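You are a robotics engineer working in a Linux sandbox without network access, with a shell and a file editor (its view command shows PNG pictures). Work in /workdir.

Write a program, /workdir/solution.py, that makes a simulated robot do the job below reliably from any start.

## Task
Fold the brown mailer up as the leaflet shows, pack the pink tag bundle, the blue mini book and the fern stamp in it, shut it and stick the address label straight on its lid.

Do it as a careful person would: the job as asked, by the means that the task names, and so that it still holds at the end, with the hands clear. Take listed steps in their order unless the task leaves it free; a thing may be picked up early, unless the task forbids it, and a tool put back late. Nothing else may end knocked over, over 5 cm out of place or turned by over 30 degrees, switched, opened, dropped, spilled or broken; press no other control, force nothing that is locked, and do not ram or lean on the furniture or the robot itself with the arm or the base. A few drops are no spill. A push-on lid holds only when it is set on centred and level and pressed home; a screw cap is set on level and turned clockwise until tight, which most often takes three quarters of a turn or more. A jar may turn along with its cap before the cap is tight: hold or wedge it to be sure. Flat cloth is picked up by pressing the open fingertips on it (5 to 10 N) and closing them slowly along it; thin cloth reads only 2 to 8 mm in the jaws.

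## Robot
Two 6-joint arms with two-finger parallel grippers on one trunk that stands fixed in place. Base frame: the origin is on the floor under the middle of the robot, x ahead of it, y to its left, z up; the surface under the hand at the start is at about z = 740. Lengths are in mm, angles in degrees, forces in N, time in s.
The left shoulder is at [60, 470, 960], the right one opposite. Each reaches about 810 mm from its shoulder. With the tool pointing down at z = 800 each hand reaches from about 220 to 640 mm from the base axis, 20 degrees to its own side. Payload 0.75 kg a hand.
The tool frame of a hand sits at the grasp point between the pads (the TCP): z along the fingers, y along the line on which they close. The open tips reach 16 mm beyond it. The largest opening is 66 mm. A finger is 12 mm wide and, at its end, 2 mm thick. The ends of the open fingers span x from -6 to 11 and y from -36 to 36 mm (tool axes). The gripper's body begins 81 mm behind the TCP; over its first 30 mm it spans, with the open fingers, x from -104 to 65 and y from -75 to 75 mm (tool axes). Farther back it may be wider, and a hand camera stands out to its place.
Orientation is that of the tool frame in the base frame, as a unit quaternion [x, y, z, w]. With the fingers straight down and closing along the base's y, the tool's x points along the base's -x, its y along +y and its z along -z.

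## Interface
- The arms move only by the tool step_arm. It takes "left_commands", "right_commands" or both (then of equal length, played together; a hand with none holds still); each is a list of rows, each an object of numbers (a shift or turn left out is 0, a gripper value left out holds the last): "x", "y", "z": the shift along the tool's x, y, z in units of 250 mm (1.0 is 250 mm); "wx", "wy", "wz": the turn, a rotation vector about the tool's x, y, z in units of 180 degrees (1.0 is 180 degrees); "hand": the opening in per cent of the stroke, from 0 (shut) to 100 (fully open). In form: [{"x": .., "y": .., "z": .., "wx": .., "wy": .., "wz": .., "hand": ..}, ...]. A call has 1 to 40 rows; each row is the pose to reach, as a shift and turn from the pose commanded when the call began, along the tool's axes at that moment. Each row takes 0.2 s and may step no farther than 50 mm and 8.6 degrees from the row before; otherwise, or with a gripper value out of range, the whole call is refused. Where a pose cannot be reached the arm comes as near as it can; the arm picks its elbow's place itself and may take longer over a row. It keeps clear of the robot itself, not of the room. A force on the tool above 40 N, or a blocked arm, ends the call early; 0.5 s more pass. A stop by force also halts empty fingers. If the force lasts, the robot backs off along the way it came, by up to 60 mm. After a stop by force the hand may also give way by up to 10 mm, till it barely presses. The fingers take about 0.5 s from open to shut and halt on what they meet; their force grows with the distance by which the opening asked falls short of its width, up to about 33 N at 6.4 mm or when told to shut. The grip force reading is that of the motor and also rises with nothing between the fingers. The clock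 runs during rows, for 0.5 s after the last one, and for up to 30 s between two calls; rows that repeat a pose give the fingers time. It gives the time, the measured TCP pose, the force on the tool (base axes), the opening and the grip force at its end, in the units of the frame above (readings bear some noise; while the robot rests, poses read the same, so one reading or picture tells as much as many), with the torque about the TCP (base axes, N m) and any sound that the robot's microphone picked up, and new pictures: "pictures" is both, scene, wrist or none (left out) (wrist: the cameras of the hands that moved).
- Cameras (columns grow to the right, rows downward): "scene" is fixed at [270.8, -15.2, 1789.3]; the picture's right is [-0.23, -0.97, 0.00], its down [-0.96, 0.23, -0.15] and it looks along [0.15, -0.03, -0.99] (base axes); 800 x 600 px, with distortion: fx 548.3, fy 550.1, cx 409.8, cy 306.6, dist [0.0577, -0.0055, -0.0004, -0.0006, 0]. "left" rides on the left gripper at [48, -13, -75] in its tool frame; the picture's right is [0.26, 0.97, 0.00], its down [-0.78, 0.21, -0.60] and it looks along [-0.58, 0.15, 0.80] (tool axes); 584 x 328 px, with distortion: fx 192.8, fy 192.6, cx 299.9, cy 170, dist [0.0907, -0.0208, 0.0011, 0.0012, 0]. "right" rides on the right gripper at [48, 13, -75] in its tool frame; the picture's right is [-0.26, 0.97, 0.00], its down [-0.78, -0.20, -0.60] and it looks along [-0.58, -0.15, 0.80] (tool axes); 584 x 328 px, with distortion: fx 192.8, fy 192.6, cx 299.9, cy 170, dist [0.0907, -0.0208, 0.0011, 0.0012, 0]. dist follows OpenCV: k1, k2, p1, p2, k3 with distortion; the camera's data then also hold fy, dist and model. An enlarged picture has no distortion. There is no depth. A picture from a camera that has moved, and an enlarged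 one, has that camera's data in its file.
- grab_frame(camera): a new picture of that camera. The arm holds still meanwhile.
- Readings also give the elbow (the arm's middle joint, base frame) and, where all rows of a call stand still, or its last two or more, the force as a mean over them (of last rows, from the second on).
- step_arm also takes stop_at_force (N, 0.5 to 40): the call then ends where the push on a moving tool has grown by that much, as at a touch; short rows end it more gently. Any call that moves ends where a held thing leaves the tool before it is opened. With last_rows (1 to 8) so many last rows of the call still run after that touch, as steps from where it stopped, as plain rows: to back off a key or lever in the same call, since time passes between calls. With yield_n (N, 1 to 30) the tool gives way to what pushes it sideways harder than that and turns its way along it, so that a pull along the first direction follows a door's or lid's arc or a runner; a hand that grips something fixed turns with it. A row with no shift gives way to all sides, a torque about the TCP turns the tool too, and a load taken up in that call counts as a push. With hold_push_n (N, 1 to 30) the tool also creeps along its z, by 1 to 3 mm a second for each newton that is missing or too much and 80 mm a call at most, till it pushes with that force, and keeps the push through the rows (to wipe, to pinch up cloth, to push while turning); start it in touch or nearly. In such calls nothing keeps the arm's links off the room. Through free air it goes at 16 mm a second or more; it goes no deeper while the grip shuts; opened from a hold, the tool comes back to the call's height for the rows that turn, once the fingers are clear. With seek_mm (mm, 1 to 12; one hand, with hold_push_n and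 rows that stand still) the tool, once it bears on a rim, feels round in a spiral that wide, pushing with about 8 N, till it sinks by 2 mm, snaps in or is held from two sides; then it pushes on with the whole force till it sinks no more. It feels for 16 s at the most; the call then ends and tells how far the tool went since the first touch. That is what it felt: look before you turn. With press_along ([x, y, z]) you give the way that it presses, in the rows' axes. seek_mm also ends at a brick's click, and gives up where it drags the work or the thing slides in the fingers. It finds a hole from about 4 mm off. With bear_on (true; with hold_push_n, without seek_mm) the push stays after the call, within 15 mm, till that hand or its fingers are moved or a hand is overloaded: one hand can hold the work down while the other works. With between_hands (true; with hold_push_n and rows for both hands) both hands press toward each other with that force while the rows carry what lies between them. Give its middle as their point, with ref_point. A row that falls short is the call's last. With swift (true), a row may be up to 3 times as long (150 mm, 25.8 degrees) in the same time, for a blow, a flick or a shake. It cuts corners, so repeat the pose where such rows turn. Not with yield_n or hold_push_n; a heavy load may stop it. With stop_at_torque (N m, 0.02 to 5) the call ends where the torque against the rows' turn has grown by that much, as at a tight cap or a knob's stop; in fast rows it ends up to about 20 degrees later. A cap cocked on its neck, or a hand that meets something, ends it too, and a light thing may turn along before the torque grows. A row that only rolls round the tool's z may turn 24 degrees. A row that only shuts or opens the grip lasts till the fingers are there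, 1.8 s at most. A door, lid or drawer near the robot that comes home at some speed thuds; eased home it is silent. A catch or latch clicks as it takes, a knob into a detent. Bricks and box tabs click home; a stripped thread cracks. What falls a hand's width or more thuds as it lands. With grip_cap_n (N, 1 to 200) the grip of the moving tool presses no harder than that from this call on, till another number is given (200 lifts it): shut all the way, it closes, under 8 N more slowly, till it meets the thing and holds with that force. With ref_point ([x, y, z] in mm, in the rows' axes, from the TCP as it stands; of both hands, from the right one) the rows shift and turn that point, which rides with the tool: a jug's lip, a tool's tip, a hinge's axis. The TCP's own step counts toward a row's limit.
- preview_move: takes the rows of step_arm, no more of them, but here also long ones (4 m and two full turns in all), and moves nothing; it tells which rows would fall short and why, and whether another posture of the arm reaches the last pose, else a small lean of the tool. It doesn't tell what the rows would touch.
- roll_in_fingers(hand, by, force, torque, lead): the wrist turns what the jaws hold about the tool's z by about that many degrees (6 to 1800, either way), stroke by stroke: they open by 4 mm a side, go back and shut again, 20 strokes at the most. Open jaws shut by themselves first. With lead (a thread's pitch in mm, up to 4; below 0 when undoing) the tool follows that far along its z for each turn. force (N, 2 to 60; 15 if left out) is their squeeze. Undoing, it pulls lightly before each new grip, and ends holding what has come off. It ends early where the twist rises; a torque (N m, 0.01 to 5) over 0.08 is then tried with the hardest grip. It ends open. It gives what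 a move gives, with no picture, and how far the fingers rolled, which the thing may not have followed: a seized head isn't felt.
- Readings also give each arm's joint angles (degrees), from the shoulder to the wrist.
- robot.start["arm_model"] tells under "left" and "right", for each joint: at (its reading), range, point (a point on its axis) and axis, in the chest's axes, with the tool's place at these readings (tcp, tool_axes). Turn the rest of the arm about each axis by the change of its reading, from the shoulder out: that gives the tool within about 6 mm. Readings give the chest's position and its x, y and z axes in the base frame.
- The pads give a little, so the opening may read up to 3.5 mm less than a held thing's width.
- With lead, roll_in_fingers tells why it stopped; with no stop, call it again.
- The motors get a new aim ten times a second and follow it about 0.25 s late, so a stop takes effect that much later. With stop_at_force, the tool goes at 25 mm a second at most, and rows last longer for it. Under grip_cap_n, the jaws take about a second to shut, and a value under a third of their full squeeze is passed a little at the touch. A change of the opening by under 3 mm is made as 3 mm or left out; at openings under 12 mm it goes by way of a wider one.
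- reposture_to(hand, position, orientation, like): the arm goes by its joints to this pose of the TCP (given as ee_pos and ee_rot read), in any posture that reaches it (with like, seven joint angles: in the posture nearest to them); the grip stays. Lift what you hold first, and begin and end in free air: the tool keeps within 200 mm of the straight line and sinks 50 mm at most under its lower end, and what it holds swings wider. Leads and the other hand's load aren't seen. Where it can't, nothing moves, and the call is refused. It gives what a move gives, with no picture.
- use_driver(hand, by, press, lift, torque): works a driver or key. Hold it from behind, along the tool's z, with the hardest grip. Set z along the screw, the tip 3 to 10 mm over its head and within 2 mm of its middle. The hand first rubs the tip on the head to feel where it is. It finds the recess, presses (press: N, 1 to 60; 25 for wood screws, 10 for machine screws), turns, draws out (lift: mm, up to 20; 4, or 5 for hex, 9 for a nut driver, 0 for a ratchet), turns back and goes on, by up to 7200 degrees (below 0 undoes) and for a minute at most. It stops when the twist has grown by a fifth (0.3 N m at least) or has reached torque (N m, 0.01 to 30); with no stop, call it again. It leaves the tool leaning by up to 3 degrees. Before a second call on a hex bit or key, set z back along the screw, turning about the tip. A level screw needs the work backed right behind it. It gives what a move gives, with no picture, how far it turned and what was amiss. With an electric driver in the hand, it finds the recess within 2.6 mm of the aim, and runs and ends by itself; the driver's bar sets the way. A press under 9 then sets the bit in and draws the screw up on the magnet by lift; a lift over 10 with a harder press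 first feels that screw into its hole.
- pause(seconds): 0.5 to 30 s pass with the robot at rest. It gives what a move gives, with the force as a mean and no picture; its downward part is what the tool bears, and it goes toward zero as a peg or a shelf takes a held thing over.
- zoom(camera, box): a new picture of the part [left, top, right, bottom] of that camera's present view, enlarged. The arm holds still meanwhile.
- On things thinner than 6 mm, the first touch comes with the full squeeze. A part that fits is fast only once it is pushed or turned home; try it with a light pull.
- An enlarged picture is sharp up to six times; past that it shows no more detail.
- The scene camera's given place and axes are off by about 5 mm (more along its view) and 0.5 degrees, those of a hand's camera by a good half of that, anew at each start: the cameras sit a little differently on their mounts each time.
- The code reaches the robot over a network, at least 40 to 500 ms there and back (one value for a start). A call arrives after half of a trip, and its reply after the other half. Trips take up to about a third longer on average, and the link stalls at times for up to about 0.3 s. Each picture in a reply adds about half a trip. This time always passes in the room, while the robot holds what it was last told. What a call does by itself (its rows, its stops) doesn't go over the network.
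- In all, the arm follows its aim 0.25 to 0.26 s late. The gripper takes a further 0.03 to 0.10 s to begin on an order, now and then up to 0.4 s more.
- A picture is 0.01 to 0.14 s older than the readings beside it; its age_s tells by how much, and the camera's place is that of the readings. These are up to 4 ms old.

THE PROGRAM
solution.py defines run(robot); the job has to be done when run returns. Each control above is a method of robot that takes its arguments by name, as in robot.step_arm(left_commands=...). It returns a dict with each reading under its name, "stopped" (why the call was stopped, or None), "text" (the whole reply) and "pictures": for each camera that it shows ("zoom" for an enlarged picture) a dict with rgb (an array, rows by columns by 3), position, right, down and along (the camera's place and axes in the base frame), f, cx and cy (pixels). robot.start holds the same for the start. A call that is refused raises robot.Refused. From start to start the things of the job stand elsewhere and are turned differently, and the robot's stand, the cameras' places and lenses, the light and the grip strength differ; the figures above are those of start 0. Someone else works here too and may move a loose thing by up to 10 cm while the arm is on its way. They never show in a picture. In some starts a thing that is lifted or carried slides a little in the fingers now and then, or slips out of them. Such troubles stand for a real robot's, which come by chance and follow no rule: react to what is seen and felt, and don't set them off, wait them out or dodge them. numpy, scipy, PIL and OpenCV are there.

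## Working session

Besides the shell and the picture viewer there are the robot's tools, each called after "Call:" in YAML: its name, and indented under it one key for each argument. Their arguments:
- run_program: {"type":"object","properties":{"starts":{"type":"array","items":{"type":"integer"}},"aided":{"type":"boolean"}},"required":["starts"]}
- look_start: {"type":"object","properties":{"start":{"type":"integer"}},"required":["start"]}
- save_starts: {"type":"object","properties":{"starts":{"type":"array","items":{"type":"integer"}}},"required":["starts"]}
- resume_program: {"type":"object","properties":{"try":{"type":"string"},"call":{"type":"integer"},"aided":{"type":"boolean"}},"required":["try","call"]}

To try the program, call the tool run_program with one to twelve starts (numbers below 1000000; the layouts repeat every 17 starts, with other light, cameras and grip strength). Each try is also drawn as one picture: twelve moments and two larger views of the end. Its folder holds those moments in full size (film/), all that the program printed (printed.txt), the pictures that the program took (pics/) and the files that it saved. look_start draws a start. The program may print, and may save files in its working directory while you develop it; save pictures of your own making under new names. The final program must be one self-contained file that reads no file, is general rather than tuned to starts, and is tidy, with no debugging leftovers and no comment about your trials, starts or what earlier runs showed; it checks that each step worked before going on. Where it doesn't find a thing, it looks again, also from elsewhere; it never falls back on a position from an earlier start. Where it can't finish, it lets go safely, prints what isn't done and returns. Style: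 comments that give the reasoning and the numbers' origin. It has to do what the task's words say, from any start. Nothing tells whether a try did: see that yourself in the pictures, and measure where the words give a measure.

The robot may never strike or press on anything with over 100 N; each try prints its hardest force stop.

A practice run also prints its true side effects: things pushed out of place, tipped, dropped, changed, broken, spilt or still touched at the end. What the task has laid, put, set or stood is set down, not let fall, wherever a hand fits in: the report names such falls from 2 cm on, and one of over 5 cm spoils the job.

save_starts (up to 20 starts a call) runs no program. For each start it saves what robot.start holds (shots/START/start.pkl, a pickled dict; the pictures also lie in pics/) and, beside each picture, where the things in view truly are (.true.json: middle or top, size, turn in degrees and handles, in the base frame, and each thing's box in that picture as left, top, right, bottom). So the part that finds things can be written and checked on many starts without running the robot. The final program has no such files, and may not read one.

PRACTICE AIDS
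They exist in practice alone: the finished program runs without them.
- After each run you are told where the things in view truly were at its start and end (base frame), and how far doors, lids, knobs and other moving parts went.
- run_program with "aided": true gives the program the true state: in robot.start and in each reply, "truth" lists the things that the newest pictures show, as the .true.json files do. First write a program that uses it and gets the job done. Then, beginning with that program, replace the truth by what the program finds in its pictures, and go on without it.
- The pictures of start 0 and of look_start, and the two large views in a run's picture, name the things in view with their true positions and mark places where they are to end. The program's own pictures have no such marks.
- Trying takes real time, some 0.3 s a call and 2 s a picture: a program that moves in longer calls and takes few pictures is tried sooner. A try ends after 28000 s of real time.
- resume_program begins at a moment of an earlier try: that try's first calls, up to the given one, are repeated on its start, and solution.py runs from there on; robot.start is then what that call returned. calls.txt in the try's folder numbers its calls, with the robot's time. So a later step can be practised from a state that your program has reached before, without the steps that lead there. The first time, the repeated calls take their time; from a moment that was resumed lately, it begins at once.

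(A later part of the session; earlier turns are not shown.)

```bash
cd /workdir; cat src/i_fold.py
```

```text
# ---------------------------------------------------------------- folding the box
def named(part, arm):
    return part + (' L' if arm.sign > 0 else ' R')


def height(b, arm, name, edge):
    """How high a point on the edge of a panel is above the table."""
    return b.mailer.point(name, edge[0], arm.sign * edge[1])[2] - TABLE


def hook(b, arm, name, edge, inward, width, attitude, top, hold):
    """Lift the edge of a panel that lies flat, so that a finger can get under it afterwards.

    No finger is thin enough to slip under the card. So one stands on the mat against the edge,
    the other hand shoves the blank at it with 4.5 N, and friction lets it take the edge along
    on an arc about the crease. The panel keeps about a third of that bend.
    """
    other, push = b.other(arm), 4.5
    b.hold(other, *hold, force=7)
    held = other.pose(other.aim)[0]
    R, d = b.aim(arm, *attitude), b.along(arm, *inward, 0)
    foot = b.at(arm, *edge, 0) - 5 * d
    b.enter(arm, [(lower_jaw(foot, R), R)], 100)
    b.move({arm: [(lower_jaw(foot + 90 * Z, R),), (lower_jaw(foot + 8 * Z, R),)]})
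    b.settle(arm)
    b.move({arm: [(lower_jaw(foot, R), None, None, -5 * Z), ()]}, step=3)

    def pushing(force):
        return None, None, None, force
    b.move({other: [pushing(-3 * d - 7 * Z), (held - 6 * d,), pushing(-(2 + push) * d - 9 * Z), (),
                    pushing(-push * d - 14 * Z), ()],
            arm: [(), (), pushing(push * d - 5 * Z)]}, step=1.5)
    unload = [pushing(push * d + f * Z) for f in (-3, -2, -2, -2, -1, -1, 0, 1)]
    spokes = [Z * sind(a) - d * cosd(a) for a in range(3, top + 1, 3)]
    crease = foot + width * d + 0.5 * Z
    b.move({arm: unload + [(lower_jaw(crease + (width - 0.8) * s, R), None, None, -push * s) for s in spokes] + [()],
            other: [()] * len(unload) + [pushing(push * (s @ d) * d - 14 * Z) for s in spokes]})
    out = foot - 10 * d
    b.move({arm: [(arm.pose()[0], None, None, FREE), (lower_jaw(out + (width * sind(top) + 5) * Z, R),),
                  (lower_jaw(out + 100 * Z, R),)],
            other: [(other.pose()[0], None, None, -10 * Z)]}, step=12)
    b.leave(arm)
    b.release(other)
    b.look({name: 0.55 * (top - 12)})


def raise_front(b):
    """Push the front wall up and over, far enough for it to spring back upright."""
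    arm, other, edge = b.left, b.right, (-134, 28)
    if height(b, arm, 'front', edge) < 15:
        return hook(b, arm, 'front', edge, (1, 0), 72.5, (0, 83, -90), 48, ((38, -28), (-90, 55, -90)))
    b.hold(other, (40, 60), (-90, 55, -90))
    R, ahead, start = b.aim(arm, 0, 80, -90), b.mailer.R[:, 0], b.mailer.folds['front']

    def against(a):
        """At first the wall's edge rides on the finger; beyond upright the tip bears on its face."""
        r, off, past = (72, 0, 10 + a / 8) if a < 90 else (55, 2.5, 0)
        spoke, normal = Z * sind(a) - ahead * cosd(a), ahead * sind(a) + Z * cosd(a)
        point = b.at(arm, -61.5, 45, CARD / 2) + r * spoke - off * normal + past * R[:, 2]
        return lower_jaw(point, R), R, None, resistance(a, 180) / r * normal + ahead * max(0, 1 - a / 90)
    top = overbend(88)
    outside = against(start)[0] - 8 * ahead
    b.enter(arm, [(outside, R), against(top)], 100)
    b.move({arm: [(outside + 80 * Z,), (outside,)]})
    b.move({arm: [against(a) for a in np.linspace(start, 84, 12)]}, step=6)
    b.move({arm: [against(a) for a in np.linspace(95, top, 7)]}, step=10)
    b.settle(arm)
    b.wait(12)
    b.move({arm: [(against(a)[0], R, None, FREE) for a in (135, 122, 109, 96, 70)]}, step=10)
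    b.leave(arm, against(70)[0] + 70 * Z)
    b.release(other)
    b.look({'front': 86})


def raise_back(b, arm):
    """Raise the back wall by a wing of the lid, which keeps the lid in line with the wall."""
    other, name, edge = b.other(arm), named('wing', arm), (200, 145.2)
    if height(b, arm, name, edge) < 7:
        return hook(b, arm, name, edge, (0, -1), 63.5, (-90, 68, -90), 30, ((200, 20), None))

    def grip(wall, lid, wing, opening=0):
        """The lower finger lies under the wing, 38 mm from its crease."""
        R, t = b.panel(name, {'back': wall, 'lid': lid, name: wing})
        return (R @ vec(200, arm.sign * 119.7, JAW * opening or CARD / 2) + t,
                R @ pointing(-90 * arm.sign, 0, -90 * arm.sign), opening)
    top = 159       # with the give of lid and wing this bends the wall to about 145 degrees

    def over(wall):
        """The lid is held back a little so that it passes above the front wall."""
        part = (wall - 76) / (top - 76)
        return grip(wall, -7 - 23 * part, -6 - 4 * part)
    b.hold(other, (-15, 45), (-90, 66))
    folds = b.mailer.folds
    if folds['back'] < 15:
        R = b.aim(arm, -90, 42, -90)
        under = [(lower_jaw(b.at(arm, 200, v, w), R), R) for v, w in ((160, 70), (155, 8), (150, 3.5), (120, 3.5))]
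        b.enter(arm, [*under, grip(0, 0, 40), over(76), over(top), over(104)], 100)
        b.move({arm: under[:2]})
        b.settle(arm)
        b.move({arm: under[2:]}, step=5)
        b.move({arm: [grip(0, 0, 38, 100), grip(8, 4, 36, 100), grip(16, 8, 30, 100)]}, step=8)
        b.move({arm: [grip(16, 8, 30, opening) for opening in (80, 60, 40, 25, 12, 0, 0, 0, 0)]})
        rise = [grip(a, 12 - a / 4, 39.6 - 0.6 * a) for a in range(20, 77, 8)]
    else:
        tip, R, _ = grip(folds['back'], folds['lid'], folds[name])
        b.enter(arm, [(tip, R), over(76), over(top), over(104)], 60)
        b.move({arm: [(tip - 70 * R[:, 2],), (tip,)]})
        b.grip(arm, 200)
        rise = [over(a) for a in np.linspace(min(folds['back'] + 5, 76), 76, 6)]
    if not 0.8 < arm.width < 7:
        raise Failed('the wing is not between the jaws')
    b.move({arm: rise}, step=12)
    # The wall is about to sweep over the bottom, so the other hand moves out to the strip, then away.
    b.release(other)
    b.press({other: b.spot(other, (-30, 205), (-90, 72, -90))}, 6)
    b.duty[other] = 'strip'

    def bend(angles):
        return [(*over(a), resistance(a, 180) / 73 * b.along(arm, -sind(a), 0, cosd(a)) - Z) for a in angles]
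    b.move({arm: bend(np.linspace(83, 125, 7))}, step=12)
    b.release(other)
    b.move({arm: bend(np.linspace(130, top, 5))}, step=12)
    b.settle(arm)
    b.wait(12)
    b.move({arm: [(*over(a), FREE) for a in np.linspace(top - 10, 104, 5)]}, step=12)
    b.ungrip(arm, 100)
    tip, R, _ = over(104)
    b.leave(arm, tip - 45 * R[:, 2], tip - 45 * R[:, 2] + 90 * Z)
    b.look({'back': 86, 'lid': -6, name: 0})


def nudge_ear(b, arm):
    """Push a back ear round with the fingertips, out from under the wing that hides it from above."""
    name = named('back ear', arm)

    def behind(a, off=4, back=0):
        """Steep at first, to keep the camera above the feeder; then flat, to pass under the wing."""
        heading, tilt, w = [np.interp(a, (0, 30, 60, 90, 140), values) for values in
                            ((-105, -95, -85, -80, -76), (52, 43, 38, 37, 35), (32, 32, 32, 31, 25))]
        R = b.aim(arm, heading, tilt)
        return b.mailer.copy({name: a}).point(name, 61.5 + w, arm.sign * 137.7, -off) - back * R[:, 2], R
    start = b.mailer.folds[name]
    b.enter(arm, [behind(a) for a in (start, 60, 125, 50)], 0)
    b.move({arm: [(behind(start, 16, 40)[0] + 70 * Z,), behind(start, 16, 18), behind(start, 16)]})
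    b.settle(arm)
    b.move({arm: [(*behind(a), None, resistance(a, 68) / 48 * unit(behind(a + 1)[0] - behind(a)[0]))
                  for a in np.linspace(start, 125, 9)]}, step=8)
    b.move({arm: [(*behind(a), None, FREE) for a in np.linspace(125, 50, 6)] + [behind(50, 8, 40)]}, step=12)
    b.leave(arm)
    b.look({name: 60})


def fold_ear(b, arm, wall):
    """Take an ear between the jaws, overbend it, and then stand its wall upright by it."""
    name, end = named(wall + ' ear', arm), 1 if wall == 'back' else -1
    b.hold(b.other(arm), (-10, 118), (-90, 86, 180), 10)
    if wall == 'back' and b.mailer.folds[name] < 40:
        return nudge_ear(b, arm)
    # The fingers lie in the ear's plane; at the back they lean out to clear the lid.
    steep, w = (53, 45) if wall == 'back' else (80, 42)
    start, leaning = b.mailer.folds[name] + 8, b.mailer.folds[wall]

    def grip(a, opening=0, lean=None):
        R, t = b.panel(name, {name: a, wall: lean or np.interp(a, (start, start + 40), (leaning, 85))})
        z, x = vec(-end * sind(steep), -arm.sign * cosd(steep), 0), vec(-end * cosd(steep), arm.sign * sind(steep), 0)
        return R @ vec(end * (61.5 + w), arm.sign * 132.7, CARD / 2) + t, R @ axes(z, np.cross(z, x)), opening
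    tip, R, _ = grip(start)
    # The end of the arc may be out of reach; an ear that stays a little open is pushed in by the outer wall.
    top = arm.choose(overbend(87) - np.arange(0, 24, 4), lambda top: [grip(a) for a in (start, 100, top)])
    b.enter(arm, [grip(a) for a in (start, 100, top, 90)], 55)
    b.move({arm: [(tip - 60 * R[:, 2] + 60 * Z,), (tip - 60 * R[:, 2],), (tip,)]})
    b.settle(arm)
    b.move({arm: [grip(start, opening) for opening in (50, 30, 15, 0, 0, 0)]})
    if not 0.8 < arm.width < 7:
        raise Failed('the ear is not between the jaws')
    b.move({arm: [grip(a) for a in np.linspace(start, top, 14)[1:]]}, step=12)
    b.settle(arm)
    b.wait(12)
    b.move({arm: [grip(a) for a in np.linspace(top - 10, 90, 6)] + [grip(90, 0, 90)]}, step=12)
    b.settle(arm)
    b.wait(5)
    b.ungrip(arm, 40)
    tip, R, _ = grip(90, 0, 90)
    b.leave(arm, tip - 60 * R[:, 2], tip - 60 * R[:, 2] + 60 * Z)
    b.look({name: 87, wall: 86})


def curl_strip(b, arm):
    """Get a finger under a side strip, grip its end and crease the outer wall by standing it up."""
    outer, top, inner = (named(part, arm) for part in ('outer', 'top', 'inner'))

    def grip(a, bend, opening=0):
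        R, t = b.panel(inner, {outer: a, top: 8, inner: bend})
        return (R @ vec(-33, arm.sign * 211.1, JAW * opening or CARD / 2) + t,
                R @ pointing(-90 * arm.sign, 0, -90 * arm.sign), opening)
    R = b.aim(arm, -90, 55, -90)
    under = [(lower_jaw(b.at(arm, -33, v, w), R), R) for v, w in ((258, 70), (252, 9), (248, 4), (228, 5), (212, 18))]
    b.enter(arm, [*under, grip(45, 26), grip(91, 5), grip(55, 15)], 100)
    b.move({arm: under[:2]})
    b.settle(arm)
    b.move({arm: under[2:] + [grip(2, 45, 100)]}, step=8)
    b.move({arm: [grip(2, 45, opening) for opening in (80, 60, 40, 25, 12, 0, 0, 0, 0)]})
    if not 0.8 < arm.width < 7:
        raise Failed('the side strip is not between the jaws')
    b.move({arm: [grip(a, 47 - 0.46 * a) for a in np.linspace(15, 91, 6)]}, step=10)
    b.wait(6)
    b.move({arm: [grip(75, 10), grip(55, 15)]}, step=12)
    b.ungrip(arm, 50)
    tip, R, _ = grip(55, 15)
    b.leave(arm, tip - 55 * R[:, 2], b.at(arm, -33, 250, 130))
    b.look({outer: 50, top: 5, inner: 20})


def astride(b, arm, v, w, tilt, opening, finger=1):
    """A pose with the jaws across a side wall and the outer (1) or inner (-1) fingertip at v, w."""
    R = b.aim(arm, -90, tilt, 90)
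    inward = R[:, 1] * np.sign(R[:, 1] @ b.along(arm, 0, -1, 0))
    return b.at(arm, -10, v, w) + finger * JAW * opening * inward, R, opening


def roll_strip(b, arm):
    """Roll the strip over the ears and squeeze the double wall until its tabs click into the bottom."""
    outer, top, inner = (named(part, arm) for part in ('outer', 'top', 'inner'))
    # The inner finger pushes the strip up, rides over it and draws its end down; the outer one backs the wall.
    path = [astride(b, arm, *pose, -1) for pose in ((200, 170, 85, 60), (200, 70, 82, 60), (165, 70, 80, 60),
                                                    (125, 88, 76, 80), (100, 98, 72, 100), (82, 100, 68, 100),
                                                    (65, 98, 65, 100), (42, 88, 62, 100))]
    path += [astride(b, arm, 96, 45, 64, 100), astride(b, arm, 96, 30, 72, 92)]
    b.enter(arm, path + [astride(b, arm, 90, 20, 89, 0)], 60)
    b.move({arm: path[:2]})
    b.move({arm: path[2:]}, step=8)
    b.release(b.other(arm))
    b.look({outer: 88, top: 60, inner: 90})
    heard = b.clicks
    for attempt in range(7):
        b.move({arm: [astride(b, arm, 96, 29, 82, 67), astride(b, arm, 96, 22, 89, 50)]}, step=6)
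        b.settle(arm)
        b.move({arm: [astride(b, arm, 90, 20, 84 if attempt else 89, 0)] + [()] * 5}, step=6, grip_cap_n=30)
        # Three layers of card read under 10.2 mm: the tabs are then over their slots.
        for depth, force in ((0, 8), (2, 14), (4, 20)):
            if b.clicks < heard + 2 and arm.width < 10.2:
                b.move({arm: [(*astride(b, arm, 90, 20 - depth, 89, 0), -force * Z), (), ()]}, step=3, grip_cap_n=10)
        if b.clicks > heard:
            b.mailer.folds.update({outer: 90, top: 82, inner: 98})
            b.duty[arm] = 'side wall'
            b.locked.add(arm)
            return b.look()
        # The tabs have stalled on the bottom; each fresh squeeze sets the creases a little further.
        b.move({arm: [(None, None, None, FREE), astride(b, arm, 96, 30, 80, 80), (), ()]})
        b.look()
    raise Failed('the tabs of the %s wall do not click home' % arm.side)


def build_side(b, arm):
    """Take the next step with a side strip."""
    inner, edge, attitude = named('inner', arm), (-10, 243.4), (-90, 86, 180)
    if height(b, arm, inner, edge) < 12:
        return hook(b, arm, inner, edge, (0, -1), 73, (-90, 68, -90), 48, ((-12, 50), attitude))
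    b.hold(b.other(arm), (-25, 50), attitude, 12)
    (curl_strip if b.mailer.folds[named('outer', arm)] < 25 else roll_strip)(b, arm)


def fold_box(b):
    """The leaflet's first four steps: front and back wall, ears, outer walls, inner walls."""
    def fold(name):
        return b.mailer.folds[name]
    # At x = 395 the hand that lifts the front wall's edge just clears the robot's platform.
    b.slide(b.best_place(397, -10, 0, NAMES), 9)
    b.until(lambda: fold('front') > 74, lambda: raise_front(b), 9)
    # At x = 325 the lid is within reach, and a hand at the side walls still clears the platform.
    flat = [name for name in NAMES if not name.startswith('front')]
    b.slide(b.best_place(322, -10, 1, flat), 9)
    nearer = b.left if b.mailer.y > -40 else b.right
    b.until(lambda: fold('back') > 70, lambda: raise_back(b, nearer), 9)
    b.slide(b.best_place(322, -5, 1, ('inner L', 'inner R'), high=[(60, 170, -262, -200)]), 14)
    for arm in b.arms:
        for wall in ('back', 'front'):
            b.until(lambda: fold(named(wall + ' ear', arm)) > 72, lambda: fold_ear(b, arm, wall), 5)
    b.slide(b.best_place(322, b.mailer.y, 0, ('inner L', 'inner R'), low=[(-55, 10, 246, 285)]), 14)
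    b.until(lambda: b.left in b.locked, lambda: build_side(b, b.left), 10)
    b.carry(b.left, b.best_place(330, 25, 0, ('bottom', 'outer R', 'inner R'), high=[(-60, 15, -350, -246)]))
    b.release(b.left)
    b.look()
    b.until(lambda: b.right in b.locked, lambda: build_side(b, b.right), 10)
    b.carry(b.right, Mailer(*HOME))
    b.release(b.right)
    b.look()
```

```bash
cd /workdir; cat src/j_pack.py
```

```text
# ---------------------------------------------------------------- packing and shutting
def pack(b, name):
    """Lay one thing in the middle of the box, on top of those that are there."""
    arm = b.left
    b.release(arm)
    thing = find_item(b, name)

    def hand(heading):
        """Leaning by 8 degrees keeps the camera clear of the open lid."""
        return pointing(heading, 82, 180)

    def way_in():
        level = CARD + sum(ITEMS[done][2] for done in b.packed)
        return [(b.mailer.at(4, v, w), hand(b.mailer.yaw)) for v, w in ((190, 130), (0, 115), (0, level + 13), (0, level + 5))]

    def way_up(flip):
        return [(thing.centre + (w - thing.size[2] / 2) * Z, hand(thing.yaw + flip)) for w in (120, 30, 5)]
    rating, q, flip = max(((*arm.posture_for(way_up(flip) + way_up(flip)[:1] + way_in()), flip) for flip in (0, 180)),
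                          key=lambda option: option[0])
    if rating < -2:
        raise Failed('the %s is out of reach' % name)
    b.repose(arm, q)
    b.duty[arm], arm.opening = 'working', min(100, (thing.size[1] + 20) / (2 * JAW))
    b.move({arm: [(way_up(flip)[0][0] - 50 * Z,)]})
    seen = check_item(b, arm, name, thing)
    seen.yaw = thing.yaw + wrap(seen.yaw - thing.yaw, 180)
    thing = b.things[name] = seen
    above, near, down = way_up(flip)
    b.move({arm: [near]})
    b.settle(arm)
    b.move({arm: [down]}, step=8)
    b.settle(arm)
    b.grip(arm, 8)

    def held():
        # The pads give by up to 3.5 mm.
        if not -5 < arm.width - thing.size[1] < 4:
            raise Failed('the %s is not between the jaws' % name)
    held()
    arm.carrying = True
    b.move({arm: [above] + way_in()[:1]}, step=20)
    held()
    b.look()
    _, over, near, down = way_in()
    b.move({arm: [over]}, step=20)
    b.settle(arm)
    held()
    b.move({arm: [near]}, step=12)
    b.settle(arm)
    b.move({arm: [down, (None, None, None, -2 * Z), ()]}, step=4)
    held()
    arm.carrying = False
    b.ungrip(arm, (thing.size[1] + 10) / (2 * JAW))
    b.leave(arm, over[0], way_in()[0][0])
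    b.look()
    b.packed.append(name)
    del b.things[name]


def fold_flap(b):
    """Crease the tuck flap no further than tucking needs: its spring is what holds the lid shut."""
    arm = b.left
    b.clamp(b.right, Mailer(*HOME) if b.mailer.apart(Mailer(*HOME)) > 15 else None)

    def grip(a, flip, opening=0, back=0):
        R, t = b.panel('flap', {'flap': a})
        z = vec(-sind(15), -cosd(15), 0)
        return R @ (vec(300, 62, CARD / 2) - back * z) + t, R @ axes(z, flip * Z), opening
    start, top = b.mailer.folds['flap'], 112
    flip = max((1, -1), key=lambda flip: arm.posture_for(
        [grip(start, flip, back=90)] + [grip(a, flip) for a in (start, 55, top)])[0])
    b.enter(arm, [grip(start, flip, back=90)] + [grip(a, flip) for a in (start, 55, top, 62)], 60)
    b.move({arm: [grip(start, flip, 60, back) for back in (90, 30, 0)]})
    b.settle(arm)
    b.move({arm: [grip(start, flip, opening) for opening in (40, 20, 0, 0, 0)]})
    if not 0.8 < arm.width < 7:
        raise Failed('the flap is not between the jaws')
    b.move({arm: [grip(a, flip) for a in np.linspace(start, top, 13)[1:]]}, step=12)
    b.settle(arm)
    b.move({arm: [grip(a, flip) for a in np.linspace(top - 10, 62, 5)]}, step=12)
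    b.ungrip(arm, 40)
    b.leave(arm, grip(62, flip, back=90)[0])
    b.look({'flap': 60, 'lid': b.mailer.folds['lid']})


def fold_wing(b, arm):
    """Push a wing round with one finger, then squeeze it flat on the lid so that it stays past square."""
    name = named('wing', arm)
    b.clamp(b.other(arm))
    lid, t = b.panel('lid', {})
    R = lid @ axes(vec(-sind(25), -arm.sign * cosd(25), 0), Z)
    R = R @ turn(180 * Z) if R[2, 0] > 0 else R

    def behind(a, out=0, push=False):
        """The front finger behind the wing; while pushing it leads by what the lid and the arm give."""
        r = np.interp(a, (0, 60, 90, 140), (52, 54, 50, 45))
        lead, force = np.interp(a, (-15, 15, 60, 100), (0, 7, 7, 0)), np.interp(a, (-15, 15, 140), (0, 0.8, 1.2))
        point = vec(194, arm.sign * (81.7 + r * cosd(a) + out), CARD / 2 + r * sind(a) + push * lead - 100 * JAW)
        return lid @ point + t, R, 100, push * force * lid @ vec(0, -arm.sign * sind(a), cosd(a))
    start = min(b.mailer.folds[name], 90) - 15
    sweep = [behind(a, push=True) for a in np.linspace(start, 135, 11)[1:]]
    b.enter(arm, sweep, 100)
    b.move({arm: [behind(start, 70), behind(start)]})
    b.settle(arm)
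    b.move({arm: sweep}, step=10)
    flat = lid @ vec(194, arm.sign * 42, 1.5 * CARD) + t
    b.move({arm: [(flat, R, 30, FREE), (flat, R, 0), (), ()]}, step=6, grip_cap_n=6)
    b.wait(3)
    if not 4 < arm.width < 14:
        raise Failed('wing and lid are not between the jaws')
    b.ungrip(arm, 30)
    b.move({arm: [behind(135), behind(110), behind(90), behind(90, 70)]}, step=12)
    b.leave(arm)
    b.look({name: 100, 'lid': b.mailer.folds['lid']})


def shut_lid(b):
    """One hand spans lid and flap, swings them down and tucks the flap in behind the front wall."""
    arm = b.right
    b.steady(b.left)

    def on_lid(a, r, off=0):
        return b.mailer.copy({'lid': a}).point('lid', 255 - r, -25, -off)

    def span(rear, front, tilt):
        d = (rear - front) @ b.mailer.R
        R = b.mailer.R @ turn(Y * np.degrees(np.arctan2(-d[2], d[0]))) @ pointing(90, tilt)
        return (rear + front) / 2, R, min(100, np.linalg.norm(d) / (2 * JAW))

    def both(a, flap, r, off=0, tilt=66):
        """One fingertip on the lid, r from the flap's crease, and one on the flap."""
        return span(on_lid(a, r, off), b.mailer.copy({'lid': a, 'flap': flap}).point('flap', 295, -25, 0), tilt)

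    def lid_only(a, r):
        return span(on_lid(a, r), on_lid(a, r) - b.mailer.R @ vec(66, 0, 6), 66)
    start = b.mailer.folds['lid']
    swing = [both(a, 86 + a / 5, 12 + a * a / 90) for a in (10, 25, 40, 48) if a > start + 4]
    # The open lid is at the end of the arm's reach, and leaning toward the shoulder gains some.
    first = arm.choose([both(start, 86 + start / 5, 12 + max(start, 0) ** 2 / 90, 8, tilt) for tilt in (66, 60, 54, 48)],
                       lambda pose: [(pose[0] + 42 * Z, pose[1]), pose])
    b.enter(arm, [(first[0] + 42 * Z, first[1]), first, *swing, both(66, 120, 40), lid_only(90, 25)], first[2])
    b.move({arm: [(b.at(arm, 20, 200, 235),), (first[0] + 42 * Z,)]})
    b.settle(arm)
    b.move({arm: [first] + swing}, step=8)
    b.settle(arm)
    # The flap must be at 106 degrees as it passes the front wall; the jaws' play takes up the rest.
    tuck = [both(50, 108, 40), both(50, 124, 38), ()] + [both(a, 124, 38) for a in (55, 60, 66)]
    b.move({arm: tuck + [both(66, 100, 40), lid_only(67, 38)]}, step=5)
    b.look({'lid': 67, 'flap': 105})
    if b.mailer.point('flap', 320, 0) @ b.mailer.R[:, 0] < b.mailer.point('front', -134, 0) @ b.mailer.R[:, 0]:
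        raise Failed('the flap is outside the front wall')
    b.move({arm: [lid_only(72, 35), lid_only(80, 30), lid_only(88, 25)]}, step=5)
    b.move({arm: [(*lid_only(90, 25), -8 * Z), (), ()]}, step=3)
    b.leave(arm, lid_only(90, 25)[0] + 100 * Z)
    b.release(b.left)
    b.look({'lid': 91, 'flap': 88})


def shut_box(b):
    b.until(lambda: b.mailer.folds['flap'] > 45, lambda: fold_flap(b))
    for arm in b.arms:
        b.until(lambda: b.mailer.folds[named('wing', arm)] > 88, lambda: fold_wing(b, arm))
    b.release(*b.arms)
    b.look()
    b.until(lambda: b.mailer.folds['lid'] > 86, lambda: shut_lid(b))


# ---------------------------------------------------------------- the label
def label_hand(heading, slope, swivel, roll):
    """Jaws on the faces of a label that slopes down along its length; the fingers come in askew by swivel."""
    R = pointing(heading, slope, roll)
    return turn(R[:, 1] * np.sign(R[2, 1]) * swivel) @ R


def stick_label(b):
    """Peel the label off the feeder by its free end, and roll it down on the lid from the far end on."""
    arm, other = b.right, b.left
    label = find_label(b)
    length, bite = label.size[0] - 11, 11 - label.size[0] / 2

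    def on_lid(u, w):
        return b.mailer.at(u, LABEL_PLACE, 75 + w)

    def poses(style):
        R, placing = label_hand(label.yaw, 30, *style), label_hand(b.mailer.yaw, 38, *style)
        grip = label.at(bite, 0)
        return [(grip - 50 * R[:, 2] + 90 * Z, R), (label.at(bite - 45, 0), R), (grip, R), (grip + 110 * Z, R),
                (on_lid(-14, 95), placing), (on_lid(bite, 7), placing), (on_lid(-60, 9), placing)]
    style = max(((swivel, roll) for swivel in (35, 22, 48) for roll in (90, -90)),
                key=lambda style: round(arm.posture_for(poses(style))[0]))
    b.swing(arm, *poses(style)[0], poses(style)[1:])
    b.duty[arm], arm.opening = 'working', 45
    b.move({arm: [poses(style)[1]]})
    b.settle(arm)
    label = b.things['label'] = check_label(b, arm, label)
    _, before, grip, _, over, _, _ = poses(style)
    b.move({arm: [before, grip]}, step=8)
    b.settle(arm)
    b.move({arm: [(grip[0] + 4 * Z,)]})
    b.grip(arm, 10)
    # 63 mm of the label stick to the liner; the part that is free is kept straight, at 33 degrees.
    b.move({arm: [(label.at(-18 + min(k, 63) - (16 + k) * cosd(33), 0) + (16 + k) * sind(33) * Z,)
                  for k in (5, 10, 20, 30, 45, 63, 75, 90)]}, step=4)
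    b.look()
    b.move({arm: [(arm.pose(arm.aim)[0] + 45 * Z,), (on_lid(-14, 95), label_hand(b.mailer.yaw, 38, *style))]}, step=15)
    b.settle(arm)
    shift, skew = label_in_hand(b, arm, label_hand(b.mailer.yaw, 38, *style))
    R = label_hand(b.mailer.yaw - skew, 38, *style)
    for slope in (46, 38, 28, 16, 5):
        b.move({arm: [(on_lid(46 - length * cosd(min(slope, 38)), length * sind(slope)) - shift, R)]}, step=4)
        b.settle(arm)
    # The other hand holds the label down while the finger slides out from under the glue.
    R = b.aim(other, -90, 60)
    b.press({other: (on_lid(22, 0), R)}, 5)
    b.ungrip(arm, 15)
    b.move({arm: [(on_lid(u, 9) - shift,) for u in (-40, -50, -60)]}, step=3)
    b.move({arm: [(on_lid(-66, 55),), (b.mailer.at(-50, -150, 150),)]})
    b.duty[arm], b.duty[other] = 'away', 'lid'
    b.stuck = True


def smooth_label(b):
    """Press the label down all over, two spots at a time, from the middle outward."""
    arm = b.left
    b.release(arm)
    b.look()
    R = b.aim(arm, -90, 66)
    b.enter(arm, [(b.mailer.at(0, LABEL_PLACE, 80), R)], 0)
    b.move({arm: [(b.mailer.at(0, LABEL_PLACE, 130),)]})
    for v in (0, 21, -21):
        for u, opening in ((0, 40), (7, 100), (-7, 100)):
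            spot = b.mailer.at(u, LABEL_PLACE + v, 76)
            b.move({arm: [(spot + 10 * Z, R, opening)]}, step=10)
            b.move({arm: [(spot,), (None, None, None, -6 * Z), (), (None, None, None, FREE), (spot + 10 * Z,)]}, step=4)
    b.leave(arm, arm.pose()[0] + 60 * Z)


def run(robot):
    b = Bench(robot)
    steps = [('finding the things', survey), ('folding the mailer', fold_box),
             *[('packing the ' + name, lambda b, name=name: b.until(lambda: name in b.packed, lambda: pack(b, name), 6))
               for name in ITEMS],
             ('shutting the mailer', shut_box),
             ('sticking the label on', lambda b: b.until(lambda: b.stuck, lambda: stick_label(b))),
             ('smoothing the label', smooth_label)]
    for i, (_, step) in enumerate(steps):
        try:
            step(b)
        except (Failed, robot.Refused) as trouble:
            print('Stopped: %s. Not done: %s.' % (trouble, ', '.join(what for what, _ in steps[i:])))
            b.let_go()
            return
    print('The mailer is folded, packed, shut and labelled.')
```

```bash
cd /workdir; cat src/e_fit.py src/f_survey.py; cat dev.py
```

```text
# ---------------------------------------------------------------- fitting the model to pictures
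def refine(residuals, x, sigma, scale, rounds=4):
    """Robust least squares from x, with a prior of width sigma about zero; also gives its spread."""
    for _ in range(rounds):
        r = residuals(x)
        J = np.array([(residuals(x + 0.01 * e) - r) / 0.01 for e in np.eye(len(x))]).T
        weight = 1 / (scale ** 2 + r ** 2)
        H = J.T @ (weight[:, None] * J) + np.diag(1 / sigma ** 2)
        x = x - np.linalg.solve(H, J.T @ (weight * r) + x / sigma ** 2)
    return x, np.sqrt(np.diag(np.linalg.inv(H)))


def is_card(tint):
    return (tint[..., 0] > 3.6) & (tint[..., 1] > 0) & (tint[..., 2] > 0.1)


def is_mat(tint):
    return (tint[..., 0] > 3.3) & (tint[..., 1] < -0.1)


class Shot:
    """A picture as taken, which yields its true view once the camera's errors are known."""

    def __init__(self, picture, arm=None):
        self.given, self.arm = View(picture), arm
        self.tint = cv2.GaussianBlur(tints(self.given.rgb), (0, 0), 0.7)
        if arm:
            self.q = arm.q
            self.tcp, self.R = arm.chain(arm.q)[2:]

    def view(self, scene_error, q=None):
        """The camera's true view, or the one it would have with the arm's joints at q."""
        if not self.arm:
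            return self.given.moved(turn(scene_error[:3]), scene_error[3:], self.given.eye)
        p, R = self.arm.chain((self.q if q is None else q) + self.arm.offsets)[2:]
        mount = self.arm.mount
        return self.given.moved(R @ turn(mount[:3]) @ self.R.T, p + R @ mount[3:] - self.tcp, self.tcp)


def rim_points(frames, eye, rims):
    """These rim points on the face that the eye sees, with the outward normal and the tangent."""
    R = frames[0][RIM_PANEL[rims]]
    p = np.einsum('nij,nj->ni', R, RIM_POINT[rims]) + frames[1][RIM_PANEL[rims]]
    face = R[:, :, 2]
    p = p + face * np.sign(np.sum((eye - p) * face, 1))[:, None] * CARD / 2
    normal = np.einsum('nij,nj->ni', R, RIM_NORMAL[rims])
    return p, normal, np.cross(face, normal)


def rim_pixels(view, frames, rims):
    """Those of the rim points that lie in the picture, their pixels and their outward normals there."""
    p, normal, tangent = rim_points(frames, view.eye, rims)
    pixels = view.pixel(p)
    along = view.pixel(p + tangent) - pixels
    across = np.column_stack([-along[:, 1], along[:, 0]]) / (np.linalg.norm(along, axis=1)[:, None] + 1e-9)
    across *= np.sign(np.sum((view.pixel(p + normal) - pixels) * across, 1))[:, None]
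    seen = view.inside(pixels, 4) & ((p - view.eye) @ view.R[:, 2] > 30)
    return rims[seen], pixels[seen], across[seen]


def edges_on_mat(shot, view, frames, reach):
    """Where card gives way to the green mat within reach pixels of each cut edge of the model."""
    rims, pixels, across = rim_pixels(view, frames, np.flatnonzero(RIM_CUT))
    if not len(rims):
        return rims, pixels, across
    s = np.arange(-reach - 2, reach + 2.1, 0.5)
    line = view.sample(pixels[:, None] + s[None, :, None] * across[:, None], shot.tint)
    s = s[4:-4]
    level = line[..., 1] + 0.5 * line[..., 0]
    score = (level[:, 2:-6] - level[:, 6:-2]) * is_card(line[:, :-8]) * is_mat(line[:, 8:])
    score = score * np.exp(-0.25 * (s / reach) ** 2)
    near = np.abs(s - s[score.argmax(1), None]) < 1.6
    slope = np.maximum(0, -np.gradient(level, axis=1))[:, 4:-4] ** 2 * near + 1e-12
    pixels = pixels + ((slope * s).sum(1) / slope.sum(1))[:, None] * across
    found = score.max(1) > 0.15
    return rims[found], pixels[found], across[found]


def misfit(view, frames, edges):
    """Pixels by which the model misses each edge that was found."""
    rims, pixels, across = edges
    return np.sum((view.pixel(rim_points(frames, view.eye, rims)[0]) - pixels) * across, 1)


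def trace_blank(shot, view, mailer):
    """The flat blank's edges in one picture, whose camera may be some degrees off."""
    frames = mailer.frames()
    about = shot.tcp if shot.arm else mailer.at(0, 0, 0)

    def shifted(x):
        return view.moved(turn(x[:3]), x[3:], about)
    x = np.zeros(6)
    for reach in (30, 22, 16, 10, 6, 4, 3, 2, 2) if shot.arm else (10, 6, 4, 3, 2, 2):
        edges = edges_on_mat(shot, shifted(x), frames, reach)
        if len(edges[0]) < 40:
            return None
        x, _ = refine(lambda x: misfit(shifted(x), frames, edges), x, vec(3, 3, 3, 8, 8, 8), max(0.6, reach / 2))
    good = np.abs(misfit(shifted(x), frames, edges)) < 1
    return [part[good] for part in edges] if good.mean() > 0.7 else None


def find_blank(shot):
    """Rough place of the flat blank: where its outline has card inside and the mat outside."""
    cell = 3.0
    xs, ys = np.arange(-150, 900, cell), np.arange(-600, 600, cell)
    tint = tints(shot.given.plan(xs, ys, TABLE + CARD))
    mat, card = is_mat(tint).astype(np.float32), is_card(tint).astype(np.float32)
    span = np.arange(-120, 121) * cell
    offsets = np.stack(np.meshgrid(span, span, indexing='ij'), -1)
    best = (0, None)
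    for yaw in range(-90, 91, 3):
        blank = (FLAT[flat_cell(*np.moveaxis(offsets @ turn(Z * yaw)[:2, :2], -1, 0))] >= 0).astype(np.float32)
        outside = cv2.dilate(blank, np.ones((9, 9))) - blank
        inside = blank - cv2.erode(blank, np.ones((9, 9)))
        score = (cv2.matchTemplate(mat, outside - blank, cv2.TM_CCORR)
                 + 0.3 * cv2.matchTemplate(card, inside, cv2.TM_CCORR)) / outside.sum()
        row, col = np.unravel_index(score.argmax(), score.shape)
        if score[row, col] > best[0]:
            best = (score[row, col], Mailer(xs[row + 120], ys[col + 120], yaw))
    return best[1] if best[0] > 0.4 else None


def calibrate(traced, mailer, arms):
    """Fit the blank's place, the joints' offsets and all cameras' errors to the traced edges.

    The priors are the task's figures: joints some degrees off, cameras half a degree and 5 mm.
    """
    def apply(x):
        for arm, part in zip(arms, (x[9:21], x[21:33])):
            arm.offsets, arm.mount = part[:6], part[6:]
        return Mailer(mailer.x + x[0], mailer.y + x[1], mailer.yaw + x[2]), x[3:9]

    def residuals(x):
        blank, scene_error = apply(x)
        frames = blank.frames()
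        return np.concatenate([misfit(shot.view(scene_error), frames, edges) for shot, edges in traced])
    sigma = np.r_[20, 20, 5, [0.5] * 3, [5] * 3, np.tile(np.r_[[2.5] * 6, [0.3] * 3, [3] * 3], 2)]
    x = np.zeros(33)
    for scale in (20, 6, 2):
        x, _ = refine(residuals, x, sigma, scale, 3)
    return (*apply(x), np.median(np.abs(residuals(x))))


# ---------------------------------------------------------------- first look
def park(b, *arms):
    """Hands out to the sides, clear of the table and of the scene camera's view."""
    for arm in arms:
        b.swing(arm, vec(250, arm.sign * 520, 1080), pointing(0, 90))
        b.duty[arm] = 'away'


def shoot(b, arm=None):
    camera = arm.side if arm else 'scene'
    return Shot(b.link.grab_frame(camera=camera)['pictures'][camera], arm)


def close_up(b, arm, points):
    """An enlarged picture of these points; the robot widens the frame to the picture's shape."""
    view = b.cameras[arm].view(b.scene_error, arm and arm.q)
    size = vec(*view.rgb.shape[1::-1])
    pixels = np.clip(view.pixel(points), 0, size)
    # Past six times there is no more detail.
    span = size * np.clip(((np.ptp(pixels, axis=0) + 24) / size).max(), 1 / 6, 1)
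    corner = np.clip((pixels.min(0) + pixels.max(0) - span) / 2, 0, size - span)
    box = [int(x) for x in (*corner, *(corner + span))]
    return Shot(b.link.zoom(camera=arm.side if arm else 'scene', box=box)['pictures']['zoom'], arm)


def sight_blank(b):
    """The flat blank in the scene camera's picture: the picture, the rough place and the edges."""
    shot = shoot(b)
    mailer = find_blank(shot)
    if mailer:
        shot = close_up(b, None, mailer.outline())
        edges = trace_blank(shot, shot.given, mailer)
        if edges:
            return shot, mailer, edges
    raise Failed('the flat mailer is not in sight')


def measure_robot(b):
    """Use the flat blank as a target to measure the errors of arms and cameras."""
    park(b, *b.arms)
    shot, mailer, edges = sight_blank(b)
    traced = [(shot, edges)]
    for arm in b.arms:
        s = arm.sign
        # Postures like those of the work: from the side, the front and the back, rolled both ways.
        for x, y, heading, tilt, roll in ((310, 200, -60, 88, 0), (310, 170, -90, 60, 80), (270, 40, -10, 70, 80),
                                          (270, 60, 0, 75, 0), (320, -30, -60, 75, -70), (340, 130, -90, 55, -90),
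                                          (440, 130, -130, 70, -60), (430, 120, -140, 75, 10), (370, 120, -90, 70, 0),
                                          (320, 290, -78, 16, 180)):
            b.swing(arm, vec(x, s * y, 880 if tilt > 20 else 975), pointing(s * heading, tilt, s * roll))
            b.wait(0.5)
            shot = shoot(b, arm)
            edges = trace_blank(shot, shot.view(None), mailer)
            if edges:
                traced.append((shot, edges))
        park(b, arm)
    # The blank has to have lain still meanwhile, and each hand has to have seen it from most places.
    if sight_blank(b)[1].apart(mailer) > 12 or min(sum(s.arm is arm for s, _ in traced) for arm in b.arms) < 6:
        raise Failed('the mailer was not seen lying still')
    mailer, scene_error, spread = calibrate(traced, mailer, b.arms)
    if spread > 1:
        raise Failed('the pictures of the mailer do not agree')
    b.mailer, b.scene_error = mailer, scene_error


def survey(b):
    b.until(lambda: b.mailer, lambda: measure_robot(b), 3)
    for name in ITEMS:
        find_item(b, name)
    find_label(b)

# ---- dev helpers
import pickle,base64,os,io,traceback,time,sys
np.set_printoptions(precision=1, suppress=True, linewidth=220)
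STATE=None; TRUTH=True; STOP_AT=None; MOCKED=False; CAP=6
class Spy:
    def __init__(s,r): s.r=r; s.start=r.start; s.Refused=r.Refused; s.n=0; s.truth={}; s.t=0; s.pics=[]; s.count=0; s.all=[]
    def __getattr__(s,name):
        f=getattr(s.r,name)
        def g(**k):
            r=f(**k); s.n+=1; s.t=r.get('t',s.t)
            if name in('zoom','grab_frame'): s.truth.update({t['name']:t for t in r.get('truth') or []}); s.pics.append(s.n)
            for p in r.get('pictures',{}).values(): p['idx']=s.count; s.count+=1
            for l in r['text'].split('\n'):
                if name in('step_arm','reposture_to') and not l.startswith(('t:','left_','right_','chest','left joints','right joints','taken')) and l and not MOCKED: print('  NOTE',s.n,l[:200])
            return r
        return g
def part_name(t):
    w=t['name'].split()[2:]; s={'left':' L','right':' R'}.get(w[0],''); w=' '.join(w[1:] if s else w)
    return {'front wall':'front','back wall':'back','tuck flap':'flap','lid wing':'wing','outer wall':'outer','wall top':'top','inner wall':'inner'}.get(w,w)+s
def centre_of(n):
    o=np.array(PANELS[n][3],float); return (o.min(0)+o.max(0))/2
def true_state(T,guess):
    m=T.get('brown mailer')
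    if m is None: return None,set()
    parts={part_name(t):t for t in T.values() if 'now' in t and t['name'].startswith('brown')}
    M=Mailer(m['centre'][0],m['centre'][1],wrap(m['yaw']+90),{**guess,**{n:t['now'] for n,t in parts.items()}})
    free=set()
    for n in parts:
        p=PANELS[n][0]
        while p!='bottom': free.add(p); p=PANELS[p][0]
    free=sorted(free-set(parts))
    if free:
        from scipy.optimize import least_squares
        f=lambda x:np.concatenate([M.copy(dict(zip(free,x))).point(n,*centre_of(n))-vec(*t['centre']) for n,t in parts.items()]+[0.02*(x-[M.folds[n] for n in free])])
        M.folds.update(zip(free,least_squares(f,[M.folds[n] for n in free]).x))
    M.tilt=m.get('tilt',0)
    return M,set(parts)|set(free)
def mine(b,p):
    c,off=b.OFF; return turn(Z*off[2])@(vec(*p)-c)+c+vec(off[0],off[1],0)
def short(M,known=NAMES,skip=True):
    return ' '.join('%s=%.0f%s'%(n.replace('front','F').replace('back','B').replace('ear','e').replace('inner','i').replace('outer','o').replace('top','t').replace('wing','w').replace(' ',''),M.folds[n],'?'*(n not in known)) for n in NAMES if abs(M.folds[n])>1.5)+' @%.0f,%.0f,%.1f'%(M.x,M.y,M.yaw)
def caller():
    f=sys._getframe(1); out=[]
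    while f:
        n=f.f_code.co_name
        if n not in('track','look','<lambda>','until','run','real_run','wrapped','<module>','<listcomp>','<genexpr>') and n in globals() or n in('moved','hold','clamp','steady','slide'): out.append(n)
        f=f.f_back
    return '<'.join(out[:3])
def record(b,kind,shots,**more):
    if MOCKED: return
    d=dict(kind=kind,shots=[(s.idx,s.arm and s.arm.side,s.arm and s.q) for s in shots],scene_error=b.scene_error,
           arms={a.side:dict(offsets=a.offsets,mount=a.mount,q=a.q,duty=b.duty[a],width=a.width) for a in b.arms},truth=dict(b.link.truth),OFF=getattr(b,'OFF',None),**more)
    with open('look_%04d.pkl'%b.link.n,'wb') as f: pickle.dump(d,f)
real_shot=Shot.__init__; TAKEN=[]
def shot_init(s,picture,arm=None):
    real_shot(s,picture,arm); s.idx=picture.get('idx'); TAKEN.append((s.idx,arm and arm.side,arm and arm.q))
Shot.__init__=shot_init
def plain(M): return M and (M.x,M.y,M.yaw,dict(M.folds))
real_shots=Bench.shots
def spy_shots(b,points):
    b.link.truth.clear(); b.taken=real_shots(b,points); return b.taken
Bench.shots=spy_shots
real_track=globals().get('track')
def track(b,mailer,loose):
    if MOCKED: b.shots(mailer.outline()); return mailer
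    t0=time.process_time(); seen=None
    if real_track:
        try: seen=real_track(b,mailer,loose)
        except Failed as e:
            print('  track failed',e)
            if not TRUTH: record(b,'track',b.taken,prior=plain(mailer),loose=loose,true=None,known=set(),where=caller()); raise
    else: b.shots(mailer.outline())
    shots=b.taken; pics=list(b.link.pics); dt=time.process_time()-t0
    T,known=true_state(b.link.truth,(seen or mailer).folds)
    if TRUTH and (T is None or set(loose[:4])-known):
        for c in('scene','left','right'): b.link.grab_frame(camera=c)
        T,known=true_state(b.link.truth,(seen or mailer).folds)
    b.link.pics=pics; tilt=0
    if T and hasattr(b,'OFF'): tilt=T.tilt; T=Mailer(*mine(b,(T.x,T.y,0))[:2],T.yaw+b.OFF[1][2],T.folds)
    record(b,'track',shots,prior=plain(mailer),loose=loose,true=plain(T),known=known,where=caller(),seen=plain(seen))
    line='%d %ds %s: %s'%(b.link.n,b.link.t,caller(),short(T,known) if T else short(seen or mailer))+(' tilt %d'%tilt if tilt else '')
    if T and seen:
        bad={n:round(seen.folds[n]-T.folds[n]) for n in known if abs(seen.folds[n]-T.folds[n])>(4 if n[:3] not in('top','inn') else 15)}
        line+=' | err %.1f %.1f %.1f %s'%(seen.x-T.x,seen.y-T.y,seen.yaw-T.yaw,bad or '')
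    print(line)
    return (T or seen or mailer) if TRUTH else seen
def true_thing(b,name,size):
    t=b.link.truth.get(name)
    if t: return Thing(mine(b,t['centre']),t['yaw']+b.OFF[1][2]+90*(t['size'][1]>t['size'][0]),size)
def wrap_finder(fname,tname,size):
    real=globals().get(fname)
    def wrapped(b,*a):
        name=tname(*a); b.link.truth.clear(); n0=len(TAKEN); seen=None; arm=a[0] if a and isinstance(a[0],Arm) else None
        if real and not MOCKED:
            try: seen=real(b,*a)
            except Failed as e:
                print('  %s failed'%fname,e)
                if not TRUTH: raise
        elif arm: close_up(b,arm,a[-1].corners(25))
        else:
            for h in b.arms: b.watch(h)
            shoot(b)
        T=hasattr(b,'OFF') and true_thing(b,name,size(*a))
        if not T and TRUTH:
            for c in('scene','left','right'): b.link.grab_frame(camera=c)
            T=true_thing(b,name,size(*a))
        if not MOCKED:
            with open('look_%04d.pkl'%b.link.n,'wb') as f: pickle.dump(dict(kind=fname,name=name,shots=TAKEN[n0:],scene_error=b.scene_error,arm=arm and arm.side,arms={h.side:dict(offsets=h.offsets,mount=h.mount,q=h.q) for h in b.arms},truth=dict(b.link.truth),OFF=getattr(b,'OFF',None),mailer=plain(b.mailer)),f)
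            print(b.link.n,fname,name,T and (T.centre.round(),round(T.yaw)),seen and (('err',seen.centre-T.centre,round(wrap(seen.yaw-T.yaw,180),1)) if T else (seen.centre.round(),round(seen.yaw))))
        if not TRUTH: return seen
        T=T or seen or (a[-1] if arm else None)
        if not T: raise Failed('no truth for '+name)
        if name=='address label':
            T.yaw=wrap(T.yaw,180); b.things['label']=T; b.things['feeder']=Thing(T.at(38,0,-37),T.yaw,FEEDER_SIZE)
        else: b.things[name]=T
        return T
    globals()[fname]=wrapped
wrap_finder('find_item',lambda n:n,lambda n:ITEMS[n]); wrap_finder('check_item',lambda a,n,t:n,lambda a,n,t:ITEMS[n])
wrap_finder('find_label',lambda:'address label',lambda:LABEL_SIZE); wrap_finder('check_label',lambda a,t:'address label',lambda a,t:LABEL_SIZE)
if 'label_in_hand' not in globals():
    def label_in_hand(b,arm,R):
        b.link.truth.clear(); tip=arm.pose()[0]; pts=np.array([tip+vec(u,v,w) for u in(-20,90) for v in(-45,45) for w in(-70,10)])
        shots=[close_up(b,a,pts) for a in(None,*b.arms)]; record(b,'label',shots,mailer=plain(b.mailer)); MOCKED or print('label in hand',b.link.truth.get('address label'),tip)
        return np.zeros(3),0
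real_measure=measure_robot
def measure_robot(b):
    if MOCKED:
        b.link.grab_frame(camera='scene'); b.mailer=true_state(b.link.truth,{})[0]; park(b,*b.arms)
    else: real_measure(b)
    T=true_state(b.link.truth,{})[0]
    if T: b.OFF=vec(T.x,T.y,0),vec(b.mailer.x-T.x,b.mailer.y-T.y,b.mailer.yaw-T.yaw)
    MOCKED or print('survey',short(b.mailer),T and b.OFF[1],b.left.offsets,b.right.offsets)
class Pk(pickle.Pickler):
    def persistent_id(s,o): return o.__name__ if isinstance(o,type) and o.__module__==Arm.__module__ else None
class Unpk(pickle.Unpickler):
    def persistent_load(s,n): return globals()[n]
def save(b):
    if MOCKED: return
    d={k:v for k,v in b.__dict__.items() if k not in('link','reply','taken','cameras')}
    cams={a:{**s.__dict__,'tint':None,'given':{**s.given.__dict__,'rgb':s.given.rgb.shape}} for a,s in b.cameras.items()}
    with open('ck_%04d.pkl'%b.link.n,'wb') as f: Pk(f).dump((d,cams,b.link.n))
real_until=Bench.until
def until(b,done,step,*a,**k):
    def logged():
        if b.mailer: save(b)
        if STOP_AT and STOP_AT(b): end(); raise SystemExit
        try: step()
        except Failed:
            print('  FAILED at',b.link.n,'>'.join('%s:%d'%(f.name,f.lineno) for f in traceback.extract_tb(sys.exc_info()[2])[1:] if f.name!='<lambda>'))
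            if MOCKED: raise SystemExit
            raise
    if a and CAP: a=(min(a[0],CAP),)
    return real_until(b,done,logged,*a,**k)
Bench.until=until
real_move=Robot.move
def move(b,paths,*a,**k):
    try: return real_move(b,paths,*a,**k)
    finally:
        if not MOCKED and b.mailer:
            f=sys._getframe(1)
            with open('trace.txt','a') as o: o.write('%d %s:%d '%(b.link.n,f.f_code.co_name,f.f_lineno)+' | '.join('%s tip %s miss %s F %s w %.1f'%(h.side[0],b.mailer.local(h.pose()[0]).round(),h.miss()@b.mailer.R,(h.force@b.mailer.R).round(),h.width) for h in paths)+'\n')
Robot.move=move
real_grip=Bench.grip
def grip(b,arm,force):
    real_grip(b,arm,force)
    if MOCKED: arm.width=next((s[1] for n,s in ITEMS.items() if n not in b.packed),0) if force==8 else 2.2
    else: print('  %d grip %.1f miss %s'%(b.link.n,arm.width,arm.miss()))
Bench.grip=grip
real_init=Bench.__init__
def init(b,link):
    if STATE is None: return real_init(b,link)
    d,cams,n=Unpk(io.BytesIO(base64.b64decode(STATE))).load(); b.__dict__.update(d); b.link=link; link.n=n; b.reply=link.start; b.cameras={}
    for a,s in cams.items():
        v=object.__new__(View); v.__dict__.update(s['given']); v.rgb=np.zeros(v.rgb,np.uint8); c=b.cameras[a]=object.__new__(Shot); c.__dict__.update(s); c.given=v
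Bench.__init__=init
def end(): print("\n"*(0 if MOCKED else 4000))
real_run=run
def run(robot):
    try: real_run(Spy(robot))
    except SystemExit: return
    except Exception: print('CRASH',traceback.format_exc()[-900:])
    end()
```

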